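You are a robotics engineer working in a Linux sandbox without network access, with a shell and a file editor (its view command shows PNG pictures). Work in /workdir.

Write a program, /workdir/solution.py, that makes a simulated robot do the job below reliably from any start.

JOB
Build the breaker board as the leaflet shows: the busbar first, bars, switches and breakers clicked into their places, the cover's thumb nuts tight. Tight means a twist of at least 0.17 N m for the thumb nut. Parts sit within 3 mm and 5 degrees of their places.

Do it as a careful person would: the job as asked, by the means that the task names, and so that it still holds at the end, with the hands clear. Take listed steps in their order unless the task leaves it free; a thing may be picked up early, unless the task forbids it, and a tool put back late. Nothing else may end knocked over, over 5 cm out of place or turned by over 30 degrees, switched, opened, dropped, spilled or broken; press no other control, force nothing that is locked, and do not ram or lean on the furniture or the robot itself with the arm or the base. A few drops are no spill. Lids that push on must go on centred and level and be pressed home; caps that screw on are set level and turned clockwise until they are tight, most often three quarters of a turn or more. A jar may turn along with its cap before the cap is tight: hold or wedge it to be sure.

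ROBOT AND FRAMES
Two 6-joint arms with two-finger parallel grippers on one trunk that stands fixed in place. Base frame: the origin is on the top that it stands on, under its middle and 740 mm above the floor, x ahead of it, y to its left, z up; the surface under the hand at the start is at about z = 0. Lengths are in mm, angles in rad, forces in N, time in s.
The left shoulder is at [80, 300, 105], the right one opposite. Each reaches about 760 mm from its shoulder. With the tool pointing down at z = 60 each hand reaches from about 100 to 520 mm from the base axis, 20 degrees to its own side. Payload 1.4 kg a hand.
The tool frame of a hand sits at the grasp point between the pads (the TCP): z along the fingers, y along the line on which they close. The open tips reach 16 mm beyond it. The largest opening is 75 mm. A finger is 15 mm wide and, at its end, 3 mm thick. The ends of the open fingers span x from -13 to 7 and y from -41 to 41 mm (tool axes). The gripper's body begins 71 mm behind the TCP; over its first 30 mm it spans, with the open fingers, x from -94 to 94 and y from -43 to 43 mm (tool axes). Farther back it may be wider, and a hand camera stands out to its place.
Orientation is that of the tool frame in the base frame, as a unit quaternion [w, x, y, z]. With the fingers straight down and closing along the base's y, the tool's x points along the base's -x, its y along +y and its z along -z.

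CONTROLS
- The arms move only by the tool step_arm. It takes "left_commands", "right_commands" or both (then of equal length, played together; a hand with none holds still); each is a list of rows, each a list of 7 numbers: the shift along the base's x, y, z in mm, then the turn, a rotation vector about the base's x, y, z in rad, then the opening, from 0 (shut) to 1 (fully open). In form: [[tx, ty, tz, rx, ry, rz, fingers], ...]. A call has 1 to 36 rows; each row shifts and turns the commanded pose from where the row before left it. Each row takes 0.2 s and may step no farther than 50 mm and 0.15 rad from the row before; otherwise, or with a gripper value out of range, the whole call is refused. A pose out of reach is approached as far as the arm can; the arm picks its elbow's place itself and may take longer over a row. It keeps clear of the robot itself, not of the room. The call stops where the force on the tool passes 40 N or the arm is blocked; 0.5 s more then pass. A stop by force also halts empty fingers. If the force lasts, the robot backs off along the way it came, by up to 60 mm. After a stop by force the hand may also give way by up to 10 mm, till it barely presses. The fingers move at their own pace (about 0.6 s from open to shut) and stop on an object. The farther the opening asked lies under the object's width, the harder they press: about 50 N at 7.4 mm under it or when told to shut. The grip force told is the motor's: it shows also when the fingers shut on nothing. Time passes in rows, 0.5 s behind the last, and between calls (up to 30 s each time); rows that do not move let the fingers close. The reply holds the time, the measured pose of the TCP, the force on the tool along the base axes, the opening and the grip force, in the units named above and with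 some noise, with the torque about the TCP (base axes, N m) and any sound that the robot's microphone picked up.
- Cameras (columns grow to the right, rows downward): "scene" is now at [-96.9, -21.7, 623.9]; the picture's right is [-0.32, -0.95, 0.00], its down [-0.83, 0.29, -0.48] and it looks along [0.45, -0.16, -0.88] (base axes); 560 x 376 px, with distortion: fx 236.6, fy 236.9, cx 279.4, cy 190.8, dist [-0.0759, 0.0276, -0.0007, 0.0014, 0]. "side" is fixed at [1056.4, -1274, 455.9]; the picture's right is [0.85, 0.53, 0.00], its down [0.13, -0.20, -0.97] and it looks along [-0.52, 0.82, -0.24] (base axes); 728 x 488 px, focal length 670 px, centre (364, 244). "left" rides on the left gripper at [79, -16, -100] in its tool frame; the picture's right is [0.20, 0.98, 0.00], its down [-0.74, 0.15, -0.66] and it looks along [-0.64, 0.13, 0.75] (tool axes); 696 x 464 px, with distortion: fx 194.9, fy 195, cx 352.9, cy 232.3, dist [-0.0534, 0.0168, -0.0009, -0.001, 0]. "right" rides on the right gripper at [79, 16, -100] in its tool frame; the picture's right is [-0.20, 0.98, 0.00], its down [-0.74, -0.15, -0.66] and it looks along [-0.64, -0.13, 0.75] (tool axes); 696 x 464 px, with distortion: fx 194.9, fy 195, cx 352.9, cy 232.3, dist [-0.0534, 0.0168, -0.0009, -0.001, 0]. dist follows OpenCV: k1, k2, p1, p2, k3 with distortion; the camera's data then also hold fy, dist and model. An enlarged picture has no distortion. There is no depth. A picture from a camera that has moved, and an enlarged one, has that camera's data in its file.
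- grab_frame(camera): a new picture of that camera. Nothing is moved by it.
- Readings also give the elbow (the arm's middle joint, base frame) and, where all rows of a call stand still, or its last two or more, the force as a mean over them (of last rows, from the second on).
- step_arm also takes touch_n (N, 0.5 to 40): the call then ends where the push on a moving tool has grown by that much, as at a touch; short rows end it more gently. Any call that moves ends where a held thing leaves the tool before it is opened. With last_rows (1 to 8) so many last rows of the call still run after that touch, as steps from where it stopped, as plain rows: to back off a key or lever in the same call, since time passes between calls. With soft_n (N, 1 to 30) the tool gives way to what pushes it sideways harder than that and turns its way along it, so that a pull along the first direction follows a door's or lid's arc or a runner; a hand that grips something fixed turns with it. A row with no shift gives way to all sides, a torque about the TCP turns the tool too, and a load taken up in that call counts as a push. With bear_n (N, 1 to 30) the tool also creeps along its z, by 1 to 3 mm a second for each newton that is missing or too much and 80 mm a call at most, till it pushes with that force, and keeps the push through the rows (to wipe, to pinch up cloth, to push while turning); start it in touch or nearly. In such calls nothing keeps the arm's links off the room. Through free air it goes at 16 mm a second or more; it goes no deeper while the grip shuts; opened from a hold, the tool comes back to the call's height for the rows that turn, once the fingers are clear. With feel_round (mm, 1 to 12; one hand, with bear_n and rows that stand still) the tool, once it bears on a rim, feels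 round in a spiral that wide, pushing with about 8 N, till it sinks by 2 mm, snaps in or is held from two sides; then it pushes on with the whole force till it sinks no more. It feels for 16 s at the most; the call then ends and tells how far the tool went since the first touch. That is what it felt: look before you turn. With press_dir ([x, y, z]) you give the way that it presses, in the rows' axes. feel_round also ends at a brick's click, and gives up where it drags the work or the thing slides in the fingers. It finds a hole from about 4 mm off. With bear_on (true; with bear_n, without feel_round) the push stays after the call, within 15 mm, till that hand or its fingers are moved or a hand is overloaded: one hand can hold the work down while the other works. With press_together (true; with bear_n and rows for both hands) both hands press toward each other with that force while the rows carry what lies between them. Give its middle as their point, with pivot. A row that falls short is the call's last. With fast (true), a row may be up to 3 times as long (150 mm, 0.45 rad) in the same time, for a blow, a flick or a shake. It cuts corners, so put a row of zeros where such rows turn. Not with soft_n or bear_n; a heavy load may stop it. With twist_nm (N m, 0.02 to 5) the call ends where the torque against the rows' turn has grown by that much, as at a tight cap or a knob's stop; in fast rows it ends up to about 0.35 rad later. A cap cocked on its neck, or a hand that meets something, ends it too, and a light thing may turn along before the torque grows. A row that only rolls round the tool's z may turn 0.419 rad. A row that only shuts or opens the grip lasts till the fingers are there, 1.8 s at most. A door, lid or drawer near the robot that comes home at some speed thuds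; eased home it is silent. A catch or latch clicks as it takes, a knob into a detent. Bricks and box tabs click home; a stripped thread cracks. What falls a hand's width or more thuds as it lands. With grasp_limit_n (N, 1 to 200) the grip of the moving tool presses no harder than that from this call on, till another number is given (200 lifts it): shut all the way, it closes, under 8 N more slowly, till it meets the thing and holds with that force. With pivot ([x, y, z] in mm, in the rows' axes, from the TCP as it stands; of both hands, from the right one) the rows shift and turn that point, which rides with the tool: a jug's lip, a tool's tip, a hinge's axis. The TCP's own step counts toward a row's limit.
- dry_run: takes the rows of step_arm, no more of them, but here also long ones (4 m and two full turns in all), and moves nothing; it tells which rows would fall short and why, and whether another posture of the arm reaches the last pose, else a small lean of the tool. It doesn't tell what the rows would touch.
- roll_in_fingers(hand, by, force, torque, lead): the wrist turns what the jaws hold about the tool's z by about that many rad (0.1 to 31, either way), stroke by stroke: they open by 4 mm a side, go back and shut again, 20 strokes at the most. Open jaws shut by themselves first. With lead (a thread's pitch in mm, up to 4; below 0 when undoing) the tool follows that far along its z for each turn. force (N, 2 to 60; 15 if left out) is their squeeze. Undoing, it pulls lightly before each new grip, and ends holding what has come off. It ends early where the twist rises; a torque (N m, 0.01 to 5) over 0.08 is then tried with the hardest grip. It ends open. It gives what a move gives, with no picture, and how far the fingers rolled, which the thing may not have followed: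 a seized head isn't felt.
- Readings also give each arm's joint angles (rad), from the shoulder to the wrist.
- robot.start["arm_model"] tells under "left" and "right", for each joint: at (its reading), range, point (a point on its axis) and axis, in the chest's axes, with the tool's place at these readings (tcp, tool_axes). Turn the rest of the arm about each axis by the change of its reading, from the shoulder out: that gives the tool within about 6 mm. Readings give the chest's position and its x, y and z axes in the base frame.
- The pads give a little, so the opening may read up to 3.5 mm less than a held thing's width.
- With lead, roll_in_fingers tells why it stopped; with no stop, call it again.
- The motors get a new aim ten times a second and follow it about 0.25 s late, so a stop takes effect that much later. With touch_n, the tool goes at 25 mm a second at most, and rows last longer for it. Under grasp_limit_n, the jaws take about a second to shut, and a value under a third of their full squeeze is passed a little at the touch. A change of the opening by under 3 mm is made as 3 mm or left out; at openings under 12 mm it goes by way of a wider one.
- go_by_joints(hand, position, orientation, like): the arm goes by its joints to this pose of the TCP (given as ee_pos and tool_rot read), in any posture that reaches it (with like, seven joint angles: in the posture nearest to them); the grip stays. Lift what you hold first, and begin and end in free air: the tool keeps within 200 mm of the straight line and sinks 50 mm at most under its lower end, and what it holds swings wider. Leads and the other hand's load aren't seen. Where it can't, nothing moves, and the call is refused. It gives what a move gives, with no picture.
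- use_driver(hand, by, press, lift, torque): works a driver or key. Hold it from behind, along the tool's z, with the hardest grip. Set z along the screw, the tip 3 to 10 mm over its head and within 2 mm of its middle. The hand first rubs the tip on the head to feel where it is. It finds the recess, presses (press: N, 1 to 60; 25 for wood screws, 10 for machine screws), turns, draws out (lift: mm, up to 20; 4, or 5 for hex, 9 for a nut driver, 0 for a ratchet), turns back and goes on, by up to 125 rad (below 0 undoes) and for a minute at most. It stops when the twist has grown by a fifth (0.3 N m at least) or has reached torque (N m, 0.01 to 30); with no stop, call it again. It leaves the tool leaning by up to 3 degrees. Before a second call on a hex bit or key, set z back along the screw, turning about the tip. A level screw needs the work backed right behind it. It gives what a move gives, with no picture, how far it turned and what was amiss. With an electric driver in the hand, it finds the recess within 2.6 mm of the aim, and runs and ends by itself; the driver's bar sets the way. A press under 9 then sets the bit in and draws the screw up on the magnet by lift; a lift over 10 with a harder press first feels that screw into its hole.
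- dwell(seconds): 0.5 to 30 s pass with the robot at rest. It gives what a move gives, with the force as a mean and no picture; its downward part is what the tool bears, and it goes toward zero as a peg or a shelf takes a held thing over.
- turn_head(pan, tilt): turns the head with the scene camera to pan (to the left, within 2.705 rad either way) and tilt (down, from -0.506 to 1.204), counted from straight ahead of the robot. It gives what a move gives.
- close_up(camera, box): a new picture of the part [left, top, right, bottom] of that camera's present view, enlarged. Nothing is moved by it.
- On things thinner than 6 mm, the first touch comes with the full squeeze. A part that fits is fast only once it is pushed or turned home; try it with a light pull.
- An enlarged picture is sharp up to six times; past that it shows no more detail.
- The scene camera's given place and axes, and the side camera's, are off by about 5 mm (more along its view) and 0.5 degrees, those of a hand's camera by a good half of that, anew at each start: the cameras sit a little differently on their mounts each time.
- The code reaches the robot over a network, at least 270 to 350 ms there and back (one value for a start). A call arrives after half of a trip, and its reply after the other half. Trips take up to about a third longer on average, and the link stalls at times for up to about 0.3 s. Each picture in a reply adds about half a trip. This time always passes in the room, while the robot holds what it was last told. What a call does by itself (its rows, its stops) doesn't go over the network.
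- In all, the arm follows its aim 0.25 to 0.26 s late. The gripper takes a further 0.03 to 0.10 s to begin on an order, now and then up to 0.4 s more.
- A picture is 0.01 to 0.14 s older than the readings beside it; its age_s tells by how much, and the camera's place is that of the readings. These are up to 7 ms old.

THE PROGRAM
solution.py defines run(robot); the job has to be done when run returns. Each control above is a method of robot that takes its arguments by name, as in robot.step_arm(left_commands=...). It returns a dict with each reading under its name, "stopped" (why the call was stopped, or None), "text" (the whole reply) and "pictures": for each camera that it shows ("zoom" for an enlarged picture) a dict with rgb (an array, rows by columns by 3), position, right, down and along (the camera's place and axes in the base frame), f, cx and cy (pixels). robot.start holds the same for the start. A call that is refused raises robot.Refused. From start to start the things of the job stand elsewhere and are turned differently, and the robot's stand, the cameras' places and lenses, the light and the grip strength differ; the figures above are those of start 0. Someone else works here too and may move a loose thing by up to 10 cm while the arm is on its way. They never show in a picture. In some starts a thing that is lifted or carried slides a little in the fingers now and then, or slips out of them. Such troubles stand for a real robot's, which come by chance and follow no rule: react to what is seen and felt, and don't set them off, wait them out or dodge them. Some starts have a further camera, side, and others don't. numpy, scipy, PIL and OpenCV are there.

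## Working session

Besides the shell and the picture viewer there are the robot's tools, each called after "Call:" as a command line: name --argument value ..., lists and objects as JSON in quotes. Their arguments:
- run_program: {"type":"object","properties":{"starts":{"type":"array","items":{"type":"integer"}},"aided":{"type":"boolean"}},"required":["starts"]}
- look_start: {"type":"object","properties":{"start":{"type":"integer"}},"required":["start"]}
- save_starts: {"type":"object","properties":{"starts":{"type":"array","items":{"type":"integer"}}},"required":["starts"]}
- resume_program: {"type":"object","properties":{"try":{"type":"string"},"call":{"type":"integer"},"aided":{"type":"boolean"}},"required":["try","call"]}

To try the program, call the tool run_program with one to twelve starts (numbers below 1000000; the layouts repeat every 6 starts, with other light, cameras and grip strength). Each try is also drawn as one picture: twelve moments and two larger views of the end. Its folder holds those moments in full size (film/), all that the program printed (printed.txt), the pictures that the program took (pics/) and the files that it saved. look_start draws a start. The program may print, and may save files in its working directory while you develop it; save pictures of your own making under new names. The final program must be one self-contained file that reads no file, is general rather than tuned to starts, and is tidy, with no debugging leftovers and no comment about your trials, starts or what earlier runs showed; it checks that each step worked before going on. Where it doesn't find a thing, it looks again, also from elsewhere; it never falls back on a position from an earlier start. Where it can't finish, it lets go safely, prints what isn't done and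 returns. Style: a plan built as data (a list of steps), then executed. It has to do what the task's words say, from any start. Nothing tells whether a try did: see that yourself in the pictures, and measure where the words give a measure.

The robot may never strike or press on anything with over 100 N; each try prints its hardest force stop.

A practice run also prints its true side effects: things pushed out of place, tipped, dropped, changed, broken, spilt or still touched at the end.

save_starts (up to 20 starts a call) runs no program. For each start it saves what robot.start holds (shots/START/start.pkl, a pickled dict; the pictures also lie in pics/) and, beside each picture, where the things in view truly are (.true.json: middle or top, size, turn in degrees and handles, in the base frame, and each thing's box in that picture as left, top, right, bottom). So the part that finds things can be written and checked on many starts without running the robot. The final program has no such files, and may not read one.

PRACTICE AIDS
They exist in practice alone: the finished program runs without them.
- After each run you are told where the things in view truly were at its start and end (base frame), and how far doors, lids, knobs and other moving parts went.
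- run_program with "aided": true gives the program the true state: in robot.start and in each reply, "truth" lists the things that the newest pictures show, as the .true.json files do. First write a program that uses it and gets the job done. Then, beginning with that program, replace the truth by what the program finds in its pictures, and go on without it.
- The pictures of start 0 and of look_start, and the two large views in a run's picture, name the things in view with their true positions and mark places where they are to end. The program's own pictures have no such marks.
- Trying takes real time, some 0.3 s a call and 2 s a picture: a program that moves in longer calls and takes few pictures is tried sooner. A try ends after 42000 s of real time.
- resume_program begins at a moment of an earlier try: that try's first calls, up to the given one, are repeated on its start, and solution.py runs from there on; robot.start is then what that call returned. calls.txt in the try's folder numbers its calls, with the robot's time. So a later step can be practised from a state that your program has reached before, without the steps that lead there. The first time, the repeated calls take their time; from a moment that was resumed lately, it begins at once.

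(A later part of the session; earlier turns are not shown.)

```bash
cd /workdir && cat src/e_arm.py
```

```text
# ---------------------------------------------------------------- arms

FRICTION = vec(4, 22, 16, 13, 14, 14) / 1000       # how far each joint trails its command, rad
STIFFNESS = vec(80, 85, 72, 10, 10, 10) * 1000     # N mm / rad
FIRST_SPREAD = np.diag(np.r_[[0.015, 0.015, 0.015, 0.04, 0.04, 0.04], [8, 8, 2], np.zeros(6)] ** 2)
FULL_OPENING = 75.0


class Trouble(Exception):
    """A step cannot be done this way."""


def tool_reading(reply, side):
    w, x, y, z = reply[side + '_tool_rot']
    return pose(Rotation.from_quat([x, y, z, w]).as_matrix(), reply[side + '_ee_pos'])


def zoom_on(robot, camera, view, points, most):
    """An enlarged picture of the part of a view that holds these points."""
    pixels = view.project(points)
    size = vec(view.width, view.height)
    half = size / 2 * min(1.0, max(1 / most, (np.ptp(pixels, axis=0) / size).max()))
    middle = np.clip((pixels.min(0) + pixels.max(0)) / 2, half, size - half)
    frame = [float(v) for v in (*np.maximum(middle - half, 0), *np.minimum(middle + half, size))]
    zoom = View(robot.close_up(camera=camera, box=frame)['pictures']['zoom'])
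    zoom.T = view.T @ inv(view.told) @ zoom.told
    return zoom


def panorama(robot, camera, T=None):
    """All that a camera sees, put together from nine enlarged pictures."""
    frame = View(robot.grab_frame(camera=camera)['pictures'][camera])
    tiles = []
    for i, j in sorted(itertools.product(range(3), repeat=2), key=lambda ij: abs(ij[0] - 1) + abs(ij[1] - 1)):
        part = (0.32 * vec(i, j, i, j) + (0, 0, 0.36, 0.36)) * ([frame.width, frame.height] * 2)
        tiles.append(robot.close_up(camera=camera, box=[float(v) for v in part.round(1)])['pictures']['zoom'])
    view = stitched(tiles)
    if T is not None:
        view.T = T @ inv(frame.told) @ view.told
    return view


class Arm:
    """One arm. It learns from its camera how its readings err, and leads its joints through their friction."""

    def __init__(self, robot, side):
        self.robot, self.side = robot, side
        self.chain = Chain(robot.start['arm_model'][side], vec(*robot.start['chest position']))
        self.mount = inv(tool_reading(robot.start, side)) @ View(robot.start['pictures'][side]).told
        self.eyes = []                              # where the camera was told to be, in the tool's frame as read
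        self.errors = np.zeros(15)                  # six joints, the base's shift, the tool's shift and turn
        self.spread = FIRST_SPREAD.copy()
        self.lag = np.zeros(6)                      # command less reading, joint by joint
        self.grip = FULL_OPENING
        self.held, self.grasp, self.width_held = None, None, 0.0
        self.heard = collections.Counter()          # 'snap' as a catch takes, 'pop' as one lets go
        self.q = None
        self.read(robot.start)
        self.forget(1.0)
        self.home = self.q.copy()

    def read(self, reply):
        coarse = vec(*reply[self.side + '_joint angles'])[Chain.USED]
        T, J = self.chain.jacobian(coarse)
        fine = J[:3] * 0.0003 ** 2
        miss = vec(*reply[self.side + '_ee_pos']) - T[:3, 3]
        q = coarse + fine.T @ np.linalg.solve(fine @ J[:3].T + 0.1 ** 2 * np.eye(3), miss)
        if self.q is not None:
            self.forget(np.abs(q - self.q).max())
        self.q, self.reading = q, tool_reading(reply, self.side)
        self.stopped = bool(reply.get('stopped')) or 'hand out of reach' in reply.get('text', '')
        self.force = vec(*reply.get(self.side + '_mean force', reply[self.side + '_wrist_force']))
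        self.torque = vec(*reply[self.side + '_torque'])
        self.opening = reply[self.side + '_width']
        self.heard.update(re.findall('snap|pop', str(reply.get('heard'))))
        if self.held:
            self.held.T = self.tool() @ self.held.in_hand

    def forget(self, turned):
        """What was learned about the tool's local error fades as the joints turn."""
        keep = math.exp(-turned / 0.6 - 0.01)
        fade = np.r_[np.ones(9), np.full(6, keep)]
        self.errors *= fade
        self.spread *= np.outer(fade, fade)
        self.spread[9:, 9:] += (1 - keep ** 2) * doubt(1.5, 0.5)

    def tool(self, q=None):
        """Where the tool truly is."""
        T = self.chain.forward((self.q if q is None else q) + self.errors[:6])
        return moved(T, self.errors[6:9] + self.errors[9:12], self.errors[12:])

    def angles(self, T, near=None):
        """The readings at which the tool truly has the pose T."""
        bare = moved(T, -self.errors[6:9] - self.errors[9:12], -self.errors[12:])
        q = self.chain.inverse(bare, None if near is None else near + self.errors[:6])
        return None if q is None else q - self.errors[:6]

    def influence(self, point):
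        """How the errors shift and turn a point that rides with the tool."""
        T, J = self.chain.jacobian(self.q + self.errors[:6])
        carry = np.eye(6)
        carry[:3, 3:] = -skew(point - T[:3, 3])
        return carry @ np.hstack([J, np.eye(6)[:, :3], np.eye(6)])

    def hold(self, thing, grasp):
        self.held, self.grasp, self.width_held = thing, grasp, self.opening
        thing.in_hand = inv(self.tool()) @ thing.T

    def bodies(self):
        T = self.tool()
        return [(fingers_shape(round(self.opening)), T), (palm_shape(self.side), T)]

    def skeleton(self, q):
        """Points along the links, from the shoulder to the fingers."""
        T, points, _ = self.chain.links(q)
        joints = np.vstack([points[1:5], T[:3, 3]])
        return np.linspace(joints[:-1], joints[1:], 7).reshape(-1, 3)

    def room(self, T, near=None):
        """How far from their limits the joints are at a pose of the tool; below 0 where it is out of reach."""
        return self.chain.room(self.angles(T, near))

    def inward(self, T):
        return unit((self.chain.points[0] - T[:3, 3]) * (1, 1, 0))

    def lifted(self, T, height, near=None):
        """The pose so much higher; at the edge of its reach the tool leans outward as well."""
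        axis = np.cross(UP, self.inward(T))
        poses = (moved(T, height * UP, axis * lean) for lean in np.arange(0, 0.5, 0.035))
        return next((P for P in poses if self.room(P, near) > 0.025), T)

    def snap(self, *regions, most=4):
        """A picture from the hand once it has come to rest, and an enlarged one of each set of points."""
        for count in range(5):
            view = View(self.robot.grab_frame(camera=self.side)['pictures'][self.side])
            self.eyes.append((inv(self.reading) @ view.told)[:3, 3])
            usual = np.linalg.norm(self.eyes[-1] - np.median(self.eyes, axis=0)) < 1.1
            if usual or count and np.linalg.norm(self.eyes[-1] - self.eyes[-2]) < 0.3:
                break
            self.squeeze(self.grip)
        view.T = self.tool() @ self.mount
        return [view] + [zoom_on(self.robot, self.side, view, points, most) for points in regions]

    def play(self, aims, grips=None, rest=1, free=True, **options):
        """Commands these joint angles one after the other."""
        expected, aim = self.q, self.q + self.lag
        grips = [self.grip] * len(aims) if grips is None else grips
        rows, T = [], self.chain.forward(aim)
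        for aim, self.grip in zip(aims, grips):
            goal = self.chain.forward(aim)
            d, w = gap(T, goal)
            count = int(max(np.linalg.norm(d) / 48, np.linalg.norm(w) / 0.145)) + 1
            rows += [[*map(float, d / count), *map(float, w / count), self.grip / FULL_OPENING]] * count
            T, expected = goal, np.clip(expected, aim - FRICTION, aim + FRICTION)
        rows += [[0.0] * 6 + [self.grip / FULL_OPENING]] * rest
        trust = np.clip(0.5 + 4 * np.ptp([self.q + self.lag, *aims], axis=0), 0, 0.9)
        for first in range(0, len(rows), 36):
            self.read(self.robot.step_arm(**{self.side + '_commands': rows[first:first + 36]}, **options))
            if self.stopped:
                self.lag = np.zeros(6)
            if self.held and self.opening < self.width_held - 3:
                self.held = None
                raise Trouble('a part has slipped out of the fingers')
            if self.stopped:
                return
        self.lag = aim - self.q
        if free:
            self.lag = np.clip(self.lag + trust * (self.q - expected), -1.6 * FRICTION, 1.6 * FRICTION)

    def deflection(self, force=(0, 0, 0), torque=(0, 0, 0)):
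        """How far the commands must lead the joints for the tool to exert this force (N) and torque (N m)."""
        return self.chain.jacobian(self.q)[1].T @ np.r_[force, 1000 * np.asarray(torque)] / STIFFNESS

    def lead(self, route):
        """Commands for a route of joint angles, each ahead of its joint by the friction."""
        lag, last, aims = np.clip(self.lag, -FRICTION, FRICTION), self.q.copy(), []
        for q in route:
            moving = np.abs(q - last) > 0.002
            lag = np.where(moving, FRICTION * np.sign(q - last), lag)
            last = np.where(moving, q, last)
            aims.append(last + lag)
        return aims

    def line(self, goal, step):
        """The joint angles along a straight line from the tool to the goal."""
        here, q, route = self.tool(), self.q, []
        d, w = gap(here, goal)
        count = int(max(np.linalg.norm(d), 300 * np.linalg.norm(w)) / step) + 1
        for k in range(count):
            q = self.angles(between(here, goal, (k + 1) / count), q)
            if self.chain.room(q) < -0.03:
                raise Trouble('the hand does not reach there')
            route.append(q)
        return route

    def slide(self, goal, step=12, **options):
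        self.play(self.lead(self.line(goal, step)), **options)

    def rise(self, height):
        self.slide(self.lifted(self.tool(), height, self.q), 8)

    def squeeze(self, opening):
        self.play([self.q + self.lag], [min(opening, FULL_OPENING)], rest=2, free=False)

    def tipped(self, q, rise):
        """The angles q with the shoulder alone turned so that the tool rises by so many mm."""
        rate = self.chain.jacobian(q)[1][2, 1]
        return q + np.eye(6)[1] * rise / rate

    def dip(self, depth, push=4.0):
        """Lowers the tool by the shoulder alone, which keeps its line best, till it is down or is pushed back."""
        goal = self.tool()[2, 3] - depth
        for _ in range(5):
            drop = min(self.tool()[2, 3] - goal, 13)
            step, lag = self.tipped(self.q, -drop) - self.q, 0.2 * self.lag
            lag[1] = max(FRICTION[1], self.lag[1] * np.sign(step[1])) * np.sign(step[1])
            rows = int(drop) // 2 + 1
            self.play([self.q + lag + step * (k + 1) / rows for k in range(rows)], rest=2, free=False)
            if self.tool()[2, 3] < goal + 1 or self.force[2] > push or self.stopped:
                break

    def press(self, force):
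        self.play([self.q + self.deflection(force=-force * UP)], rest=2, free=False)

    def twist(self, torque):
        """Twists clockwise about the upright, a little at a time; tells whether it meets with this torque."""
        for _ in range(6):
            lead = self.deflection(torque=min(self.torque[2] - 1.3 * torque, 0) * UP)
            self.play([self.q + self.lag + lead], rest=3, free=False)
            log('    twist', np.round(100 * self.torque), self.force)  #DBG
            if self.torque[2] > torque:
                return True
        return False

    def relax(self):
        self.play(np.linspace(self.q + self.lag, self.q, 7)[1:], rest=2, free=False)

    def line_up(self, goal, weights, above):
        """Settles so far above a goal that a dip will take the tool through it."""
        q = self.angles(goal, self.q)
        if self.chain.room(q) < 0:
            raise Trouble('the hand does not reach there')
        hover = self.tool(self.tipped(q, above))
        d, w = gap(self.tool(), hover)
        if np.linalg.norm(d) > 4 or np.linalg.norm(w) > 0.03:
            self.slide(hover, 6)
        swing = self.chain.jacobian(q)[1][:, 1]
        level = np.eye(6) - np.outer(swing / swing[2], np.eye(6)[2])
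        return self.settle(hover, np.vstack([weights @ level, np.eye(6)[2] / (0.7 * above)]))

    def settle(self, goal, weights, tries=16):
        """Nudges as few joints as it takes till the weighted miss from the goal is small; tells whether it is."""
        for k in range(tries + 1):
            miss = weights @ np.concatenate(gap(self.tool(), goal))
            if np.linalg.norm(miss) < max(1, 0.25 * (k - 2)):
                return True
            if k == tries or self.stopped or np.linalg.norm(self.force) > 16:
                return False
            J = weights @ self.chain.jacobian(self.q + self.errors[:6])[1]
            options = []
            for chosen in itertools.product((0, 1), repeat=6):
                A = J * chosen
                step = np.linalg.solve(A.T @ A + 100 * np.eye(6), A.T @ miss)
                scatter = 0.0015 ** 2 * (A * A).sum()
                options.append((((miss - A @ step) ** 2).sum() + scatter, chosen, step))
            _, chosen, step = min(options[1:], key=lambda option: option[0])
            way = np.sign(step)
            ahead = np.maximum(self.lag * way, 0.8 * FRICTION)
            self.play([self.q + np.where(chosen, step + way * ahead, 0.2 * self.lag)])


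def tolerance(tool, frame, shifts, turns):
    """Weights for a miss of the tool, from what a frame that rides with it may be off: mm and degrees, own axes."""
    carry = np.eye(6)
    carry[:3, 3:] = -skew(frame[:3, 3] - tool[:3, 3])
    own = np.kron(np.eye(2), frame[:3, :3].T)
    return np.diag(1 / np.r_[np.ones(3) * shifts, np.radians(np.ones(3) * turns)]) @ own @ carry
```

```bash
cd /workdir && cat src/f_world.py
```

```text
# ---------------------------------------------------------------- what stands where

WORK_AREA = ((-50, -650), (900, 350))
TABLE_SAMPLES = table_grid((100, -500), (600, 200), 10).reshape(-1, 3)
HEAD_POSES = [(-0.3, 1.05), (-0.7, 0.95), (0.2, 0.95)]
MAP_CELL = 10


class Thing:
    """A rigid thing, where it is thought to be, and how surely."""

    def __init__(self, kind, T, shifts, turns):
        self.kind, self.shape = kind, kind.shape
        self.in_hand, self.shifted, self.hemmed_in, self.on_board = None, False, False, False
        self.rest_at(T, shifts, turns)

    def rest_at(self, T, shifts, turns):
        """It rests at this pose, give or take so many mm and degrees along the table."""
        self.T, self.cov = T, doubt((shifts, shifts, min(shifts, 0.3)), (min(turns, 0.2), min(turns, 0.2), turns))

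    def upright(self):
        return self.T[2, 2] > 0.8

    def corners(self, margin=0.0):
        spans = zip(self.shape.low - margin, self.shape.high + margin)
        return apply(self.T, list(itertools.product(*spans)))

    def regions(self, margin):
        """What to enlarge to see it well: all of a small thing, both ends of a long one."""
        if self.shape.high[0] < 50:
            return [self.corners(margin)]
        spans = list(zip(self.shape.low - margin, self.shape.high + margin))[1:]
        return [apply(self.T, list(itertools.product((end - 25, end + 25), *spans))) for end in (-75, 75)]


class World:
    """The things on the table and the two arms."""

    def __init__(self, robot, wanted):
        self.robot = robot
        self.arms = [Arm(robot, side) for side in ('right', 'left')]
        self.arms[0].home[0] -= 1.1 * self.arms[0].chain.axes[0][2]
        self.stand = stand_shape()
        self.wanted = collections.Counter(wanted)   # the loose things by kind
        self.board, self.fixed, self.loose = None, [], []
        self.built = []                             # the names and places of the parts that are built in
        self.handled = None                         # the kind that was taken last, and so may have fallen
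        self.head, self.elbow_room = None, None     # where the head's camera is, and a map of the free table
        self.blanks = []                            # the poses of things that were not found or reached there
        self.mishaps = []                           # the sides and tool poses of moves that went wrong

    def bodies(self, *leave_out):
        return [(self.stand, np.eye(4))] + [(t.shape, t.T) for t in self.fixed + self.loose if t not in leave_out]

    def hiding(self, *things):
        """All that may stand between a camera and these things."""
        return self.bodies(*things) + [body for arm in self.arms for body in arm.bodies()]

    def handiest(self, tool):
        return max(self.arms, key=lambda arm: arm.room(tool))

    def missing(self):
        return self.wanted - collections.Counter(t.kind.name for t in self.loose)

    def build_in(self, thing, place, merge):
        """A part has reached its place on the board; a merged one becomes part of the board's shape."""
        self.loose.remove(thing)
        self.wanted[thing.kind.name] -= 1
        self.built.append((thing.kind.name, place))
        if merge:
            self.board.shape = Shape(self.board.shape.solids + [s.shifted(place) for s in thing.shape.solids], 3.0)
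        else:
            thing.rest_at(self.board.T @ shift(*place), 0.5, 0.3)
            self.fixed.append(thing)

    # ---- looking over the table

    def head_view(self, pan, tilt):
        self.robot.turn_head(pan=pan, tilt=tilt)
        view = panorama(self.robot, 'scene')
        view.even_out(TABLE_SAMPLES)
        return view

    def find_fixed(self, view):
        """The leaflet and the board. The board's pose as the head sees it defines the frame of all else."""
        for kind in (KINDS['leaflet'], KINDS['board']):
            if not any(t.kind is kind for t in self.fixed):
                fits = spot(view, kind, kind.rests[0], WORK_AREA, self.hiding())
                log('find', kind.name, [round(f.score, 2) for f in fits])  #DBG
                if fits and fits[0].score > kind.least_afar:
                    self.fixed.append(Thing(kind, kind.levelled(fits[0].T), 0.02, 0.01))
        self.board = next((t for t in self.fixed if t.kind.name == 'board'), None)

    def find_loose(self, view):
        """First what stands upright, then what may have fallen over."""
        for fallen, kind in itertools.product((False, True), KINDS.values()):
            while self.missing()[kind.name] and (fallen or kind is not self.handled):
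                rests = kind.rests if fallen else kind.rests[:1]
                fits = [f for rest in rests for f in spot(view, kind, rest, WORK_AREA, self.hiding())]
                log('find', kind.name, [(round(f.score, 2), f.T[:2, 3].round().tolist(), f.T[2, :3].round().tolist()) for f in best_first(fits)[:3]])  #DBG
                fits = [f for f in fits if f.score > kind.least_afar and self.may_stand(kind, f.T[:3, 3])]
                if not fits:
                    break
                T = max(fits, key=self.credit).T
                self.loose.append(Thing(kind, kind.levelled(T), 4, 1.5 if kind.folds < 3 else 12))

    def may_stand(self, kind, point):
        """Whether a part could be at this point: off the robot's own feet, and about within its reach."""
        far = min(np.linalg.norm((point - arm.chain.points[0])[:2]) for arm in self.arms)
        return self.stand.distance(point[None])[0] > 8 and far < 700 + kind.shape.radius

    def credit(self, fit):
        """A match counts for less where a hand has looked or reached for the like in vain."""
        return fit.score * 0.5 ** sum(np.linalg.norm(gap(fit.T, T)[0]) < 25 for T in self.blanks)

    def map_table(self, view):
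        """Notes how far each place is from the table's edges and from things that are no part of the job."""
        self.head, places = view.T[:3, 3], table_grid(*WORK_AREA, MAP_CELL)
        hidden = ~in_sight(places.reshape(-1, 3), self.head, self.bodies())
        known = cv2.dilate(hidden.reshape(places.shape[:2]).astype(np.uint8), np.ones((3, 3)))
        free = np.pad(cv2.medianBlur((bare_table(view, places) | known).astype(np.uint8), 3), 1)
        self.elbow_room = MAP_CELL * cv2.distanceTransform(free, cv2.DIST_L2, 3)[1:-1, 1:-1]

    def open_table(self, from_edges, from_things, *leave_out):
        """Points of the table that are so far from its edges and from the things on it."""
        places = table_grid(*WORK_AREA, MAP_CELL)[::3, ::3][self.elbow_room[::3, ::3] > from_edges]
        room = np.min([shape.distance(apply(inv(T), places + 8 * UP)) for shape, T in self.bodies(*leave_out)], axis=0)
        return places[room > from_things]

    def shun(self, point):
        """Nothing more is to be put down round this point."""
        apart = np.linalg.norm(table_grid(*WORK_AREA, MAP_CELL) - point, axis=2)
        self.elbow_room = np.minimum(self.elbow_room, apart - 40)

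    def survey(self):
        """Finds everything anew; what stays missing is sought with the head turned elsewhere."""
        self.loose = [thing for thing in self.loose if thing.on_board]
        for head in HEAD_POSES:
            view = self.head_view(*head)
            self.find_fixed(view)
            self.find_loose(view)
            if head is HEAD_POSES[0]:
                self.map_table(view)
            if len(self.fixed) > 1 and not self.missing():
                return

    # ---- measuring with the hands' cameras

    def find_mount(self, arm):
        """Measures where the hand's camera sits, by the open fingers in its picture."""
        fingers, T = fingers_shape(arm.opening, 1.0), arm.tool()
        views = arm.snap(apply(T, [(0, -40, 20), (0, 40, 20), (0, 0, -35)]), most=3.5)
        cov = doubt(3.5, 0.05) + doubt(0, 0.25, views[0].T[:3, 3] - T[:3, 3])
        starts = [T] + search(views[0], fingers, [T], cov, 16)
        rough = [fit_pose(views[:1], fingers, T, cov, start=S, reaches=(12, 8, 5, 3)) for S in starts]
        fit = best_first(fit_pose(views[1:], fingers, T, cov, start=f.T, reaches=(8, 5, 3)) for f in rough)[0]
        if fit.score > 0.3:
            arm.mount = inv(fit.T) @ views[0].T
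        log('mount', arm.side, round(fit.score, 2), arm.mount[:3, 3])  #DBG
        return fit.score > 0.3

    def match(self, views, thing, cov, guesses=()):
        """Fits a thing near its expected pose; where that is unsure, several matches are weighed."""
        shape, others, wide = thing.shape, self.hiding(thing), views[0]
        far = np.linalg.norm(apply(thing.T, shape.middle) - wide.T[:3, 3])
        blur = math.sqrt(np.trace(cov[:3, :3])) / far
        fit_in = lambda some, start, *reaches: fit_pose(some, shape, thing.T, cov, others, start, reaches, 600)
        starts = [thing.T, *guesses]
        if blur * wide.focal[0] > 3:
            radius = int(2.5 * blur * wide.focal[0])
            ring = [moved(thing.T, rot(UP * k * math.pi / 4) @ (1.2 * blur * far, 0, 0)) for k in range(8 * (radius > 40))]
            slid = search(wide, shape, starts + ring, cov, min(40, radius), others, 6 if ring else 3)
            fits = best_first(fit_in([wide], T, 10, 6, 3) for T in starts + slid)
            starts = [thing.T] + [f.T for f in fits[:2]]
            for view in views[1:2] if shape.radius < 70 else ():
                starts += search(view, shape, [thing.T], cov, min(70, int(2.5 * blur * view.focal[0])), others, 2)
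            fits = best_first(fit_in(views, T, 10, 6, 4, 3) for T in distinct(starts))
            if fits and thing.kind.period:
                starts = [fits[0].T @ shift(k * thing.kind.period, 0, 0) for k in (-2, -1, 1, 2)]
                fits += best_first(fit_in(views, T, 7, 4, 3) for T in starts)
            if len(fits) > 1:
                misses = [np.concatenate(gap(thing.T, f.T)) for f in fits]
                doubts = 4 * discord(wide, shape, [f.T for f in fits], others)
                doubts += [miss @ np.linalg.solve(cov, miss) / 120 for miss in misses]
                fits = [fits[np.argmax(np.exp(-doubts) * [f.score for f in fits])]]
        else:
            fits = best_first(fit_in([wide], T, 5, 3) for T in starts)
            fits = best_first(fit_in(views, f.T, 7, 4, 3) for f in fits[:1])
        log('   match', thing.kind.name, [(round(f.score, 2), f.count) for f in fits[:1]], fits and d6(thing.T, fits[0].T))  #DBG
        return fits[0] if fits and fits[0].score > thing.kind.least_near else None

    def sight(self, arm, views, thing):
        """Finds a resting thing in the hand's pictures, and corrects both its pose and the arm's errors."""
        H = arm.influence(thing.T[:3, 3])
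        prior = H @ arm.spread @ H.T + thing.cov
        fit = self.match(views, thing, prior)
        if fit is None:
            return None
        loose, sharp = np.linalg.inv(prior), np.linalg.inv(fit.cov)
        temper = np.linalg.inv(np.eye(6) + (sharp - loose) @ doubt(0.12, 0.08))
        after = np.linalg.inv(loose + temper @ (sharp - loose))
        offset = after @ temper @ sharp @ np.concatenate(gap(thing.T, fit.T))
        if offset @ loose @ offset > 60 and thing in self.loose:
            log('   surprise', round(offset @ loose @ offset))  #DBG
            return None
        gain = arm.spread @ H.T @ loose
        arm.errors -= gain @ offset
        arm.spread -= gain @ (prior - after) @ gain.T
        own = thing.cov @ loose @ offset
        thing.T = moved(thing.T, own[:3], own[3:])
        if arm.held:
            arm.held.T = arm.tool() @ arm.held.in_hand
        for view in views:
            view.T = arm.tool() @ arm.mount
        return fit

    def sight_held(self, arm, views, slip, guesses=()):
        """Measures how the held thing sits between the fingers; it may have slid by about 2 * slip mm."""
        thing, T = arm.held, arm.tool()
        axes = np.kron(np.eye(2), T[:3, :3])
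        pivot = T[:3, :3].T @ (apply(T, (0, 0, 10)) - thing.T[:3, 3])
        cov = axes @ doubt((2 * slip, 0.7, 2 * slip), (1.0, 3 * slip, 1.0), pivot) @ axes.T
        fit = self.match(views, thing, cov, guesses)
        if fit:
            thing.T, thing.in_hand = fit.T, inv(T) @ fit.T
        return fit
```

```bash
cd /workdir && cat src/g_plan.py
```

```text
# ---------------------------------------------------------------- finding grasps, free places and ways

APPROACH = 45.0
JAW_PLAY, TIGHT_PLAY = 16.0, 7.0


def nearness(shape, T, bodies, enough):
    """The distance from a posed shape to the bodies and to the table, up to 'enough'."""
    for other, at in bodies:
        enough = separation(shape, T, other, at, enough)
    return enough


def shortfall(value, least, ample):
    """A cost that grows from 0 to 4 as a margin shrinks from ample to the least that will do."""
    return math.inf if value < least else 4 * max(0.0, (ample - value) / (ample - least))


def posture_cost(world, arm, q, tool):
    """How near a posture comes to the other arm at rest, and to poses at which something has gone wrong."""
    other = next(a for a in world.arms if a is not arm)
    apart = np.linalg.norm(arm.skeleton(q)[:, None] - other.skeleton(other.home), axis=2).min()
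    misses = [gap(tool, T) for side, T in world.mishaps if side == arm.side]
    failures = sum(np.linalg.norm(d) < 30 and np.linalg.norm(w) < 0.3 for d, w in misses)
    return shortfall(apart, 165, 200) + (3 * failures if failures < 2 else math.inf)


def pick_cost(world, arm, thing, T, grasp):
    """How awkward it is to take the thing, or to leave it, at the pose T with this grasp."""
    tool = T @ grasp.T
    q = arm.angles(tool) if grasp.suits(T) else None
    cost = shortfall(arm.chain.room(q), 0.03, 0.15)
    if cost == math.inf:
        return cost
    back = tool @ shift(0, 0, -APPROACH)
    cost += shortfall(arm.room(back, q), 0.02, 0.06)
    cost += posture_cost(world, arm, q, tool)
    if cost == math.inf:
        return cost
    others, palm = world.bodies(thing), palm_shape(arm.side)
    fingers = fingers_shape(round(grasp.width + JAW_PLAY))
    for at in (tool, back):
        cost += shortfall(nearness(fingers, at, others, 8), 2.5, 8)
        cost += shortfall(nearness(palm, at, others + [(thing.shape, T)], min(20, height_of(palm, at))), 6, 20)
    skin = apply(T, thing.shape.skin[::len(thing.shape.skin) // 30 + 1])
    return cost + shortfall(in_sight(skin, (back @ arm.mount)[:3, 3], others).mean(), 0.3, 0.85)


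def seat_cost(world, arm, thing, tool, width, approach):
    """How awkward it is to work at this pose of the tool, and to come to it from so far away."""
    q, above = arm.angles(tool), moved(tool, approach)
    cost = shortfall(arm.chain.room(q), 0.06, 0.25)
    if cost < math.inf:
        cost += shortfall(arm.room(above, q), 0.03, 0.1)
    if cost < math.inf:
        others = world.bodies(thing)
        cost += shortfall(nearness(palm_shape(arm.side), tool, others, 18), 6, 18)
        cost += shortfall(nearness(fingers_shape(round(width + 8)), tool, others, 0.5), 0, 0.5)
    return cost


Option = collections.namedtuple('Option', 'cost arm grasp start end')


def cheapest(options):
    return min((o for o in options if o.cost < math.inf), key=lambda o: o.cost, default=None)


def fittings(world, thing, seat, approach):
    """The arms and grasps with which a thing can be put into its place, the best first."""
    found = []
    for arm, grasp in itertools.product(world.arms, thing.kind.fitting):
        ends = [seat @ twin for twin in thing.kind.twins]
        found.append(cheapest(Option(grasp.cost + seat_cost(world, arm, thing, end @ grasp.T, grasp.width, approach),
                                     arm, grasp, None, end) for end in ends))
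    return sorted(filter(None, found), key=lambda o: o.cost)


def taking(world, thing, T, option):
    """The option with the best of the thing's like poses at T to start from."""
    return cheapest(option._replace(cost=option.cost + pick_cost(world, option.arm, thing, T @ twin, option.grasp),
                                    start=T @ twin) for twin in thing.kind.twins)


def direct_move(world, thing, options):
    best = None
    for option in options:
        if best is None or option.cost < best.cost:
            best = cheapest(filter(None, [best, taking(world, thing, thing.T, option)]))
    return best


def free_places(world, thing):
    """Points of the table with room for the thing and in sight of the head, the nearest first."""
    places = world.open_table(np.linalg.norm(thing.shape.high[:2]) + 10, thing.shape.high[:2].min() + 30, thing)
    places = places[in_sight(places + 8 * UP, world.head, world.bodies(thing))]
    for other in world.loose:
        if other.hemmed_in and other is not thing:
            places = places[np.linalg.norm(places - other.T[:3, 3], axis=1) > 190]
    return places[np.argsort(np.linalg.norm(places - thing.T[:3, 3], axis=1))]


def best_place(world, thing, holds, rest, next_holds, worst):
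    """The best hold and free place to put a thing into one of its rests, and to take it again from there."""
    best, tried = Option(math.inf, None, None, None, None), 0
    shoulder = (next_holds or holds)[0].arm.chain.points[0]
    for place in free_places(world, thing):
        out = place - shoulder
        if not 190 < np.linalg.norm(out[:2]) < 480:
            continue
        for swing in sorted(np.arange(-6, 7) / 2, key=abs):
            end = flat_pose(*place[:2], math.atan2(out[1], out[0]) + swing) @ rest
            cost = shortfall(nearness(thing.shape, end, world.bodies(thing), 40), 18, 40) + tried / 10
            cost += np.linalg.norm(place - thing.T[:3, 3]) / 150
            cost += 0 if thing.upright() else shortfall(np.linalg.norm(place), 0, 300)
            if cost < math.inf and next_holds:
                cost += min(worst, *(2 * pick_cost(world, o.arm, thing, end, o.grasp) for o in next_holds))
            for hold in holds:
                if cost + hold.cost < best.cost:
                    total = cost + hold.cost + pick_cost(world, hold.arm, thing, end, hold.grasp)
                    total += shortfall(600 - np.linalg.norm((place - hold.arm.chain.points[0])[:2]), 0, 100)
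                    best = min(best, hold._replace(cost=total, end=end), key=lambda o: o.cost)
        tried += 1
        if best.cost < holds[0].cost + tried / 10:
            break
    return cheapest([best])


def setting_down(world, thing, holds, then=()):
    """How to put a thing down: upright for the options 'then', or else lying so that it can be stood up next."""
    kind = thing.kind
    for rest in kind.rests:
        usable = sorted((hold for hold in holds if hold.grasp.suits(rest)), key=lambda o: o.cost)[:6]
        if rest is not kind.rests[0]:
            then = [Option(0, arm, grasp, None, None) for arm in world.arms for grasp in kind.moving
                    if grasp.suits(rest) and grasp.suits(kind.rests[0])]
        move = usable and best_place(world, thing, usable, rest, then, math.inf if thing.upright() else 6)
        if move or thing.upright() and then:
            return move or None


def shifting_move(world, thing, then=()):
    """A move that brings the thing to where the options 'then' can take it, or a stage nearer to that."""
    holds = [taking(world, thing, thing.T, Option(grasp.cost, arm, grasp, None, None))
             for grasp in thing.kind.moving for arm in world.arms]
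    return setting_down(world, thing, list(filter(None, holds)), then)


def clearing_move(world, thing):
    """The nearest neighbour of a thing that can be shifted away from it, and the move that does so."""
    thing.hemmed_in = True
    apart = lambda other: np.linalg.norm(gap(other.T, thing.T)[0])
    for other in sorted((t for t in world.loose if t is not thing and apart(t) < 190), key=apart):
        move = shifting_move(world, other)
        if move:
            return move, other
    return None, None


def clearance(world, arm, q, enough=30.0):
    """How near the hand at the angles q, and its load, come to anything."""
    T = arm.tool(q)
    moving = [(fingers_shape(round(arm.grip if arm.held is None else arm.opening)), T), (palm_shape(arm.side), T)]
    if arm.held:
        moving.append((arm.held.shape, T @ arm.held.in_hand))
    others = world.bodies(arm.held) + [body for a in world.arms if a is not arm for body in a.bodies()]
    for shape, at in moving:
        enough = nearness(shape, at, others, min(enough, height_of(shape, at)))
    return enough


def way_up(arm, q, height):
    """The joint angles on the way straight up to a height; the tool leans outward where it must."""
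    T = arm.tool(q)
    route, lean = [q], 0.0
    count = math.ceil((height - T[2, 3]) / 20)
    for k in range(count):
        while True:
            goal = moved(T, UP * (height - T[2, 3]) * (k + 1) / count, np.cross(UP, arm.inward(T)) * lean)
            q = arm.angles(goal, route[-1])
            if arm.chain.room(q) > min(0.06, arm.chain.room(route[0])):
                break
            lean += 0.035
            if lean > 1.0:
                return None
        route.append(q)
    return route


def way_to(world, arm, end):
    """Up, across and down to the joint angles 'end', along the lowest way that keeps clear of everything.

    Where no straight way does, the arm swings out to its own side on the way.
    """
    margins = [min(22, clearance(world, arm, q)) for q in (arm.q, end)]
    lowest, ways = min(arm.tool()[2, 3], arm.tool(end)[2, 3]), []
    outward = np.eye(6)[0] * np.sign(arm.chain.points[0][1] * arm.chain.axes[0][2])
    for swing, height in itertools.product((0, 0.4, 0.8), (0, 70, 95, 120, 145, 170, 200, 230, 260, 300)):
        if 0 < height < lowest + 8:
            continue
        up, down = way_up(arm, arm.q, height), way_up(arm, end, height)
        if not (up and down):
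            continue
        count = int(np.abs((down[-1] - up[-1]) / (0.05, 0.05, 0.07, 0.1, 0.1, 0.1)).max() + 50 * swing) + 1
        bow = np.outer(np.sin(np.linspace(0, math.pi, count + 1)), swing * outward)
        across = list(np.linspace(up[-1], down[-1], count + 1) + bow)
        needs = [(q, min(22, margins[0] + 3 * k, margins[1] + 3 * (count - k))) for k, q in enumerate(across)]
        needs += [(q, margin - 2) for route, margin in zip((up, down), margins) for q in route[1:-1]]
        spare = min(clearance(world, arm, q, need + 1) - need for q, need in needs)
        ways.append((spare - 3 * swing, up[1:-1] + across + down[-2::-1]))
        if spare > -1:
            break
    spare, route = max(ways, key=lambda way: way[0], default=(-math.inf, None))
    log('   travel', arm.side, arm.tool(end)[:3, 3].round(), 'height', height, 'swing', swing, 'spare', round(spare, 1), 'margins', np.round(margins))  #DBG
    if spare < -12:
        raise Trouble('there is no free way')
    return route


def lookout(world, points):
    """The arm and the tool's pose from which a hand's camera sees the most of these points, and which it sees."""
    outlooks = []
    for arm, bearing, (radius, tilt), roll in itertools.product(
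            world.arms, np.arange(-4, 5) * 0.35, ((260, 0), (400, 0.35), (560, 0.8)), (0, 1.5, -1.5, 2.6, -2.6)):
        frame = flat_pose(*arm.chain.points[0][:2], bearing)
        tool = frame @ pose(rot((0, -tilt, 0)) @ FINGERS_DOWN @ rot((0, 0, roll)), (radius, 0, 160))
        q = arm.angles(tool)
        if arm.chain.room(q) > 0.05 and posture_cost(world, arm, q, tool) < 4 and clearance(world, arm, q) > 25:
            eye, hand = tool @ arm.mount, [(fingers_shape(round(arm.opening)), tool), (palm_shape(arm.side), tool)]
            ahead = apply(inv(eye), points)
            seen = (np.abs(ahead[:, :2]) < ahead[:, 2:] * (1.6, 1.05)).all(1) & (np.linalg.norm(ahead, axis=1) < 480)
            outlooks.append((arm, tool, seen & in_sight(points, eye[:3, 3], world.bodies() + hand)))
    return max(outlooks, key=lambda outlook: outlook[2].sum())


def travel(world, arm, end):
    if arm.chain.room(end) < 0:
        raise Trouble('the hand does not reach there')
    for _ in range(2):
        arm.play(arm.lead(way_to(world, arm, end)), rest=3)
        d, w = gap(arm.tool(), arm.tool(end))
        if np.linalg.norm(d) < 25 and np.linalg.norm(w) < 0.12:
            return
    raise Trouble('the arm was stopped on its way')
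```

```bash
cd /workdir && cat src/h_hand.py
```

```text
# ---------------------------------------------------------------- taking things and putting them down

def park(world, arm):
    if np.abs(arm.q - arm.home).max() > 0.1:
        travel(world, arm, arm.home)


def go(world, arm, tool):
    """Brings one hand to a pose, with the other one out of its way."""
    for other in world.arms:
        if other is not arm:
            park(world, other)
    travel(world, arm, arm.angles(tool))


def look_round(world):
    """Finds everything anew. For what the head doesn't find, the hands look where it cannot see."""
    world.survey()
    table = world.open_table(5, 8) + 8 * UP
    hidden = table[~in_sight(table, world.head, world.bodies())]
    for _ in range(4):
        if not world.board or not world.missing():
            return
        arm, tool, seen = lookout(world, hidden if len(hidden) > 5 else table)
        go(world, arm, tool)
        view = panorama(world.robot, arm.side, arm.tool() @ arm.mount)
        view.even_out(table[in_sight(table, view.T[:3, 3], world.hiding())])
        world.find_loose(view)
        hidden = hidden[~seen] if len(hidden) > 5 else table[~seen]


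def sight_neighbours(world, arm, view, point, *leave_out):
    for other in world.loose:
        if other not in leave_out and other.shape.distance(apply(inv(other.T), [point]))[0] < 70:
            world.sight(arm, [view], other)


def inspect(world, arm, thing):
    views = arm.snap(*thing.regions(12))
    if thing.on_board:
        sight_board(world, arm, views)
    if not world.sight(arm, views, thing):
        thing.on_board = False
        world.blanks.append(thing.T)
        raise Trouble(f'the {thing.kind.name} is not where it was')
    return views


def take(world, thing, option):
    arm, grasp = option.arm, option.grasp
    thing.T, world.handled = option.start, thing.kind
    tool = lambda back: thing.T @ grasp.T @ shift(0, 0, -back)
    arm.grip = min(FULL_OPENING, grasp.width + (TIGHT_PLAY if thing.on_board else JAW_PLAY))
    go(world, arm, tool(APPROACH) if arm.room(tool(APPROACH)) > 0.01 else arm.lifted(tool(0), 25))
    views = inspect(world, arm, thing)
    one_way = thing.kind.folds == 1 and thing.upright()
    if one_way and way_round(views[0], thing.shape, thing.T, world.hiding(thing)) < -0.15:
        thing.T = thing.T @ turn(0, 0, math.pi)
        raise Trouble(f'the {thing.kind.name} stands the other way round')
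    sight_neighbours(world, arm, views[0], apply(tool(0), (0, 0, FINGERTIP)), thing)
    arm.slide(tool(28))
    arm.settle(tool(28), tolerance(tool(28), tool(28), (5, 2.5, 6), 3), 4)
    inspect(world, arm, thing)
    arm.slide(tool(0), 6)
    there = arm.settle(tool(0), tolerance(tool(0), tool(0), (1.5, 1, 1.2), (1.5, 2, 1.5)))
    log('  at grasp', d6(tool(0), arm.tool()), arm.force)  #DBG
    if not there:
        raise Trouble(f'the fingers do not get round the {thing.kind.name}')
    arm.squeeze(0)
    if not -3.5 < arm.opening - grasp.width < 3:
        raise Trouble(f'the fingers missed the {thing.kind.name}')
    arm.hold(thing, grasp)
    thing.on_board = False


def lift(world, arm):
    thing = arm.held
    arm.rise(25)
    guesses = [thing.T @ turn(arm.grasp.lean, 0, 0)] if arm.grasp.lean else ()
    if not world.sight_held(arm, arm.snap(*thing.regions(8)), 1.5, guesses):
        raise Trouble(f'the {thing.kind.name} does not sit well in the fingers')
    log('  in hand', d6(inv(arm.grasp.T), thing.in_hand), arm.opening)  #DBG
    if height_of(thing.shape, thing.T) < 8 and np.linalg.norm((thing.in_hand @ arm.grasp.T)[:3, 3]) > 14:
        let_go(arm, JAW_PLAY)
        raise Trouble(f'the {thing.kind.name} has not come up with the fingers')


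def let_go(arm, play):
    """Opens the fingers by so much and draws them off the thing."""
    arm.held = None
    arm.squeeze(arm.opening + play)
    back = arm.tool() @ shift(0, 0, -25)
    arm.slide(back if arm.room(back, arm.q) > 0.02 else arm.lifted(arm.tool(), 25, arm.q), 8)


def put_down(world, arm, place):
    thing = arm.held
    tool = lambda height: moved(place, height * UP) @ inv(thing.in_hand)
    try:
        go(world, arm, arm.lifted(tool(0), 28))
    except Trouble:
        world.shun(place[:3, 3])
        raise
    views = arm.snap(*thing.regions(8))
    world.sight_held(arm, views, 1.5)
    sight_neighbours(world, arm, views[0], place[:3, 3], thing)
    arm.slide(tool(6), 6)
    arm.settle(tool(6), tolerance(tool(6), place, 5, 2.5), 4)
    arm.dip(height_of(thing.shape, thing.T) + 3, 2.5)
    log('  put down', d6(place, thing.T), arm.force)  #DBG
    if height_of(thing.shape, thing.T) > 9:
        world.shun(place[:3, 3])
        raise Trouble(f'something is in the way under the {thing.kind.name}')
    thing.rest_at(thing.kind.levelled(thing.T), 3, 2)
    arm.relax()
    let_go(arm, JAW_PLAY)
    inspect(world, arm, thing)
    thing.rest_at(thing.kind.levelled(thing.T), 4, 1.5)


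# ---------------------------------------------------------------- putting parts into their places

TRIAL_OFFSETS = [(0, 0), (0, 0), (0, 0.9), (0, -0.9), (0.9, 0), (-0.9, 0),
                 (1.1, 1.1), (-1.1, -1.1), (1.1, -1.1), (-1.1, 1.1)]
NUT_TWIST = 0.32


def sight_board(world, arm, views):
    """Measures where the hand is, by the board and by the cover if that is on."""
    seen = [world.sight(arm, views[:1], thing) for thing in world.fixed if thing.kind.name == 'cover']
    if not any(seen + [world.sight(arm, views, world.board)]):
        arm.spread += FIRST_SPREAD
        raise Trouble('the board is not seen from the hand')


def look(world, arm, slip=0.4):
    """Measures the board and the held part in the same pictures."""
    views = arm.snap(*arm.held.regions(14))
    sight_board(world, arm, views)
    if not (world.sight_held(arm, views, slip) or world.sight_held(arm, views, 4)):
        raise Trouble('the part is not seen in the fingers')


def height_over(seat, thing):
    """How far the higher end of a part is above its seat."""
    return apply(inv(seat) @ thing.T, [(a * thing.shape.high[0], 0, 0) for a in (-1, 1)])[:, 2].max()


def is_through(thing, seat, gate):
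    depth = 3.5 if thing.shape.radius < 25 else min(1.5, gate / 8)
    return height_over(seat, thing) < gate - depth and np.linalg.norm(gap(seat, thing.T)[0][:2]) < 3.5


def back_out(arm, seat, gate):
    arm.slide(moved(arm.tool(), max(5, gate + 5 - height_over(seat, arm.held)) * UP), 6)


def lower_in(world, arm, seat, gates, offset):
    """Takes the held part down through each tight spot, lining it up just above; tells whether it got through."""
    thing = arm.held
    turns = (1.2, min(1.5, 50 / thing.shape.high[0]), min(0.5, 30 / thing.shape.high[0]))
    turns = (2, 2, 20) if thing.kind.folds > 2 else turns
    for gate, bottom in zip(gates, [min(a - 3, b + 3) for a, b in zip(gates, gates[1:])] + [-2]):
        if is_through(thing, seat, gate):
            continue
        if height_over(seat, thing) < gate - 1:
            back_out(arm, seat, gate)
        entry = seat @ shift(*offset, gate)
        for again in (True, False):
            tool = entry @ inv(thing.in_hand)
            lined = arm.line_up(tool, tolerance(tool, entry, (0.4, 0.4, 9), turns), 4 if gate == gates[0] else 2.5)
            log('  lined', lined, d6(seat, thing.T))  #DBG
            if again:
                look(world, arm)
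        arm.dip(height_over(seat, thing) - bottom)
        look(world, arm)
        log('  dipped', d6(seat, thing.T), arm.force)  #DBG
        if not is_through(thing, seat, gate):
            return False
    return True


def press(arm, most):
    """Pushes the held part down harder and harder, till a click is heard."""
    snaps = arm.heard['snap']
    for force in range(10, most + 1, 5):
        arm.press(force)
        log('  press', force, arm.force, arm.torque)  #DBG
        if arm.heard['snap'] > snaps or arm.stopped:
            break
    arm.relax()


def lay(world, arm, seat, force, snaps):
    press(arm, force)
    look(world, arm)
    log('  laid', d6(seat, arm.held.T), height_over(seat, arm.held))  #DBG
    return height_over(seat, arm.held) < min(5, arm.held.shape.high[2] / 6)


def click(world, arm, seat, force, snaps):
    if arm.heard['snap'] == snaps:
        press(arm, force)
    else:
        arm.relax()
    return arm.heard['snap'] > snaps


def leave_on_board(arm, T):
    thing, arm.held = arm.held, None
    thing.T, thing.cov, thing.on_board = T, doubt(1.2, (0.5, 0.5, 0.5 if thing.kind.folds < 3 else 12)), True


def stroke(world, arm, nut, seat, tilt):
    """The joint angles along the longest clockwise turn of the hand round a nut."""
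    out = -arm.inward(seat)
    frame = flat_pose(*seat[:2, 3], math.atan2(out[1], out[0]), seat[2, 3])
    hold, others = Grasp((0, 0, 7), NUT_WIDTH, 0, tilt, 0, 0).T, world.bodies(nut)
    halves = [], []
    for way, route in zip((1, -1), halves):
        for angle in np.arange(17) * 0.1 * way:
            tool = frame @ turn(0, 0, angle) @ hold
            q = arm.angles(tool, route[-1] if route else None)
            if arm.chain.room(q) < 0.1 or nearness(palm_shape(arm.side), tool, others, 15) < 15:
                break
            route.append(q)
    return halves[0][:0:-1] + halves[1]


def screw(world, arm, seat, force, snaps):
    """Runs the nut down, stroke by stroke, with a grip so light that it slips before the thread can suffer."""
    nut = arm.held
    press(arm, force)
    strokes = [stroke(world, arm, nut, seat, tilt) for tilt in (0, 10, 20, 30)]
    route = next(s for s in strokes if len(s) >= max(map(len, strokes)) - 2)
    if len(route) < 5:
        raise Trouble('there is no room to turn the nut')
    leave_on_board(arm, seat @ shift(0, 0, 2))
    place, turned = lambda: int(np.argmin([np.abs(q - arm.q).max() for q in route])), 0.0
    while turned < 7 * math.tau:
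        arm.squeeze(NUT_WIDTH + 18)
        arm.play(arm.lead(route[place()::-1]))
        arm.settle(arm.tool(route[0]), np.diag([0.5, 0.5, 0.5, 20, 20, 10]), 3)
        if np.linalg.norm(gap(arm.tool(), arm.tool(route[0]))[0]) > 8:
            raise Trouble('the hand is caught at the nut')
        arm.squeeze(NUT_WIDTH - 3)
        log('  grip', arm.opening, arm.tool()[:3, 3] - seat[:3, 3])  #DBG
        if arm.opening < NUT_WIDTH - 2:
            raise Trouble('the nut is not on its stud')
        arm.play(arm.lead(route[1:]), free=False, twist_nm=0.25)
        turned += 0.1 * max(place(), 3)
        log('  turned', round(turned, 1), arm.force, np.round(100 * arm.torque), arm.tool()[:3, 3] - seat[:3, 3])  #DBG
        if (arm.stopped or arm.torque[2] > 0.2) and arm.twist(NUT_TWIST):
            arm.relax()
            return True
    raise Trouble('the nut does not get tight')


def range_error(arm, seat, gate):
    """A small part's distance from the camera is unsure; resting on its gate shows how far off that puts it."""
    eye, part = apply(inv(seat), [(arm.tool() @ arm.mount)[:3, 3], arm.held.T[:3, 3]])
    return np.clip((part - eye)[:2] * (part[2] - gate) / (part - eye)[2], -2, 2)


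def bring(world, arm, step, seat):
    over = lambda aside, height: seat @ shift(aside, 0, height) @ inv(arm.held.in_hand)
    go(world, arm, over(2 * step.aside, step.rise))
    look(world, arm, 1.5)
    arm.slide(over(step.aside, step.gates[0] + 7), 6)


def install(world, arm, step, seat):
    thing = arm.held
    snaps, aim = arm.heard['snap'], vec(step.aside / 15, 0)
    for offset in TRIAL_OFFSETS:
        look(world, arm)
        if not lower_in(world, arm, seat, step.gates, aim + offset):
            if thing.shape.radius < 25:
                aim = range_error(arm, seat, step.gates[0])
        elif step.fasten(world, arm, seat, step.force, snaps):
            if arm.held:
                leave_on_board(arm, seat)
            let_go(arm, TIGHT_PLAY)
            return
        back_out(arm, seat, step.gates[-1])
    raise Trouble(f'the {thing.kind.name} does not go in')


def press_home(world):
    """If a catch has been heard to let go, presses on the clicked parts, the last first, till it has taken again."""
    clicked = [(KINDS[name].pushing, place) for name, place in world.built if KINDS[name].pushing]
    undone = lambda: len(clicked) - sum(arm.heard['snap'] - arm.heard['pop'] for arm in world.arms)
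    for pushing, place in reversed(clicked):
        if undone() <= 0:
            break
        tool = world.board.T @ shift(*place) @ pushing.T
        arm = world.handiest(tool)
        arm.grip = pushing.width
        go(world, arm, arm.lifted(tool, 35))
        sight_board(world, arm, arm.snap())
        arm.line_up(tool, tolerance(tool, tool, (1, 1.5, 9), 2), 6)
        arm.dip(9)
        log('  press home', place, d6(tool, arm.tool()))  #DBG
        press(arm, 45)
        arm.rise(35)
    world.arms[0].heard['snap'] += undone()


def check_seat(world, arm, thing, seat):
    views = arm.snap(*thing.regions(14))
    sight_board(world, arm, views)
    if not world.sight(arm, views, thing):
        raise Trouble(f'the {thing.kind.name} is not seen in its place')
    d, w = gap(seat, thing.T)
    w = w[:2] if thing.kind.folds > 2 else w
    log('  seated', thing.kind.name, d6(seat, thing.T))  #DBG
    if np.linalg.norm(d) > 3 or np.linalg.norm(w) > math.radians(5):
        raise Trouble(f'the {thing.kind.name} does not sit in its place')
```

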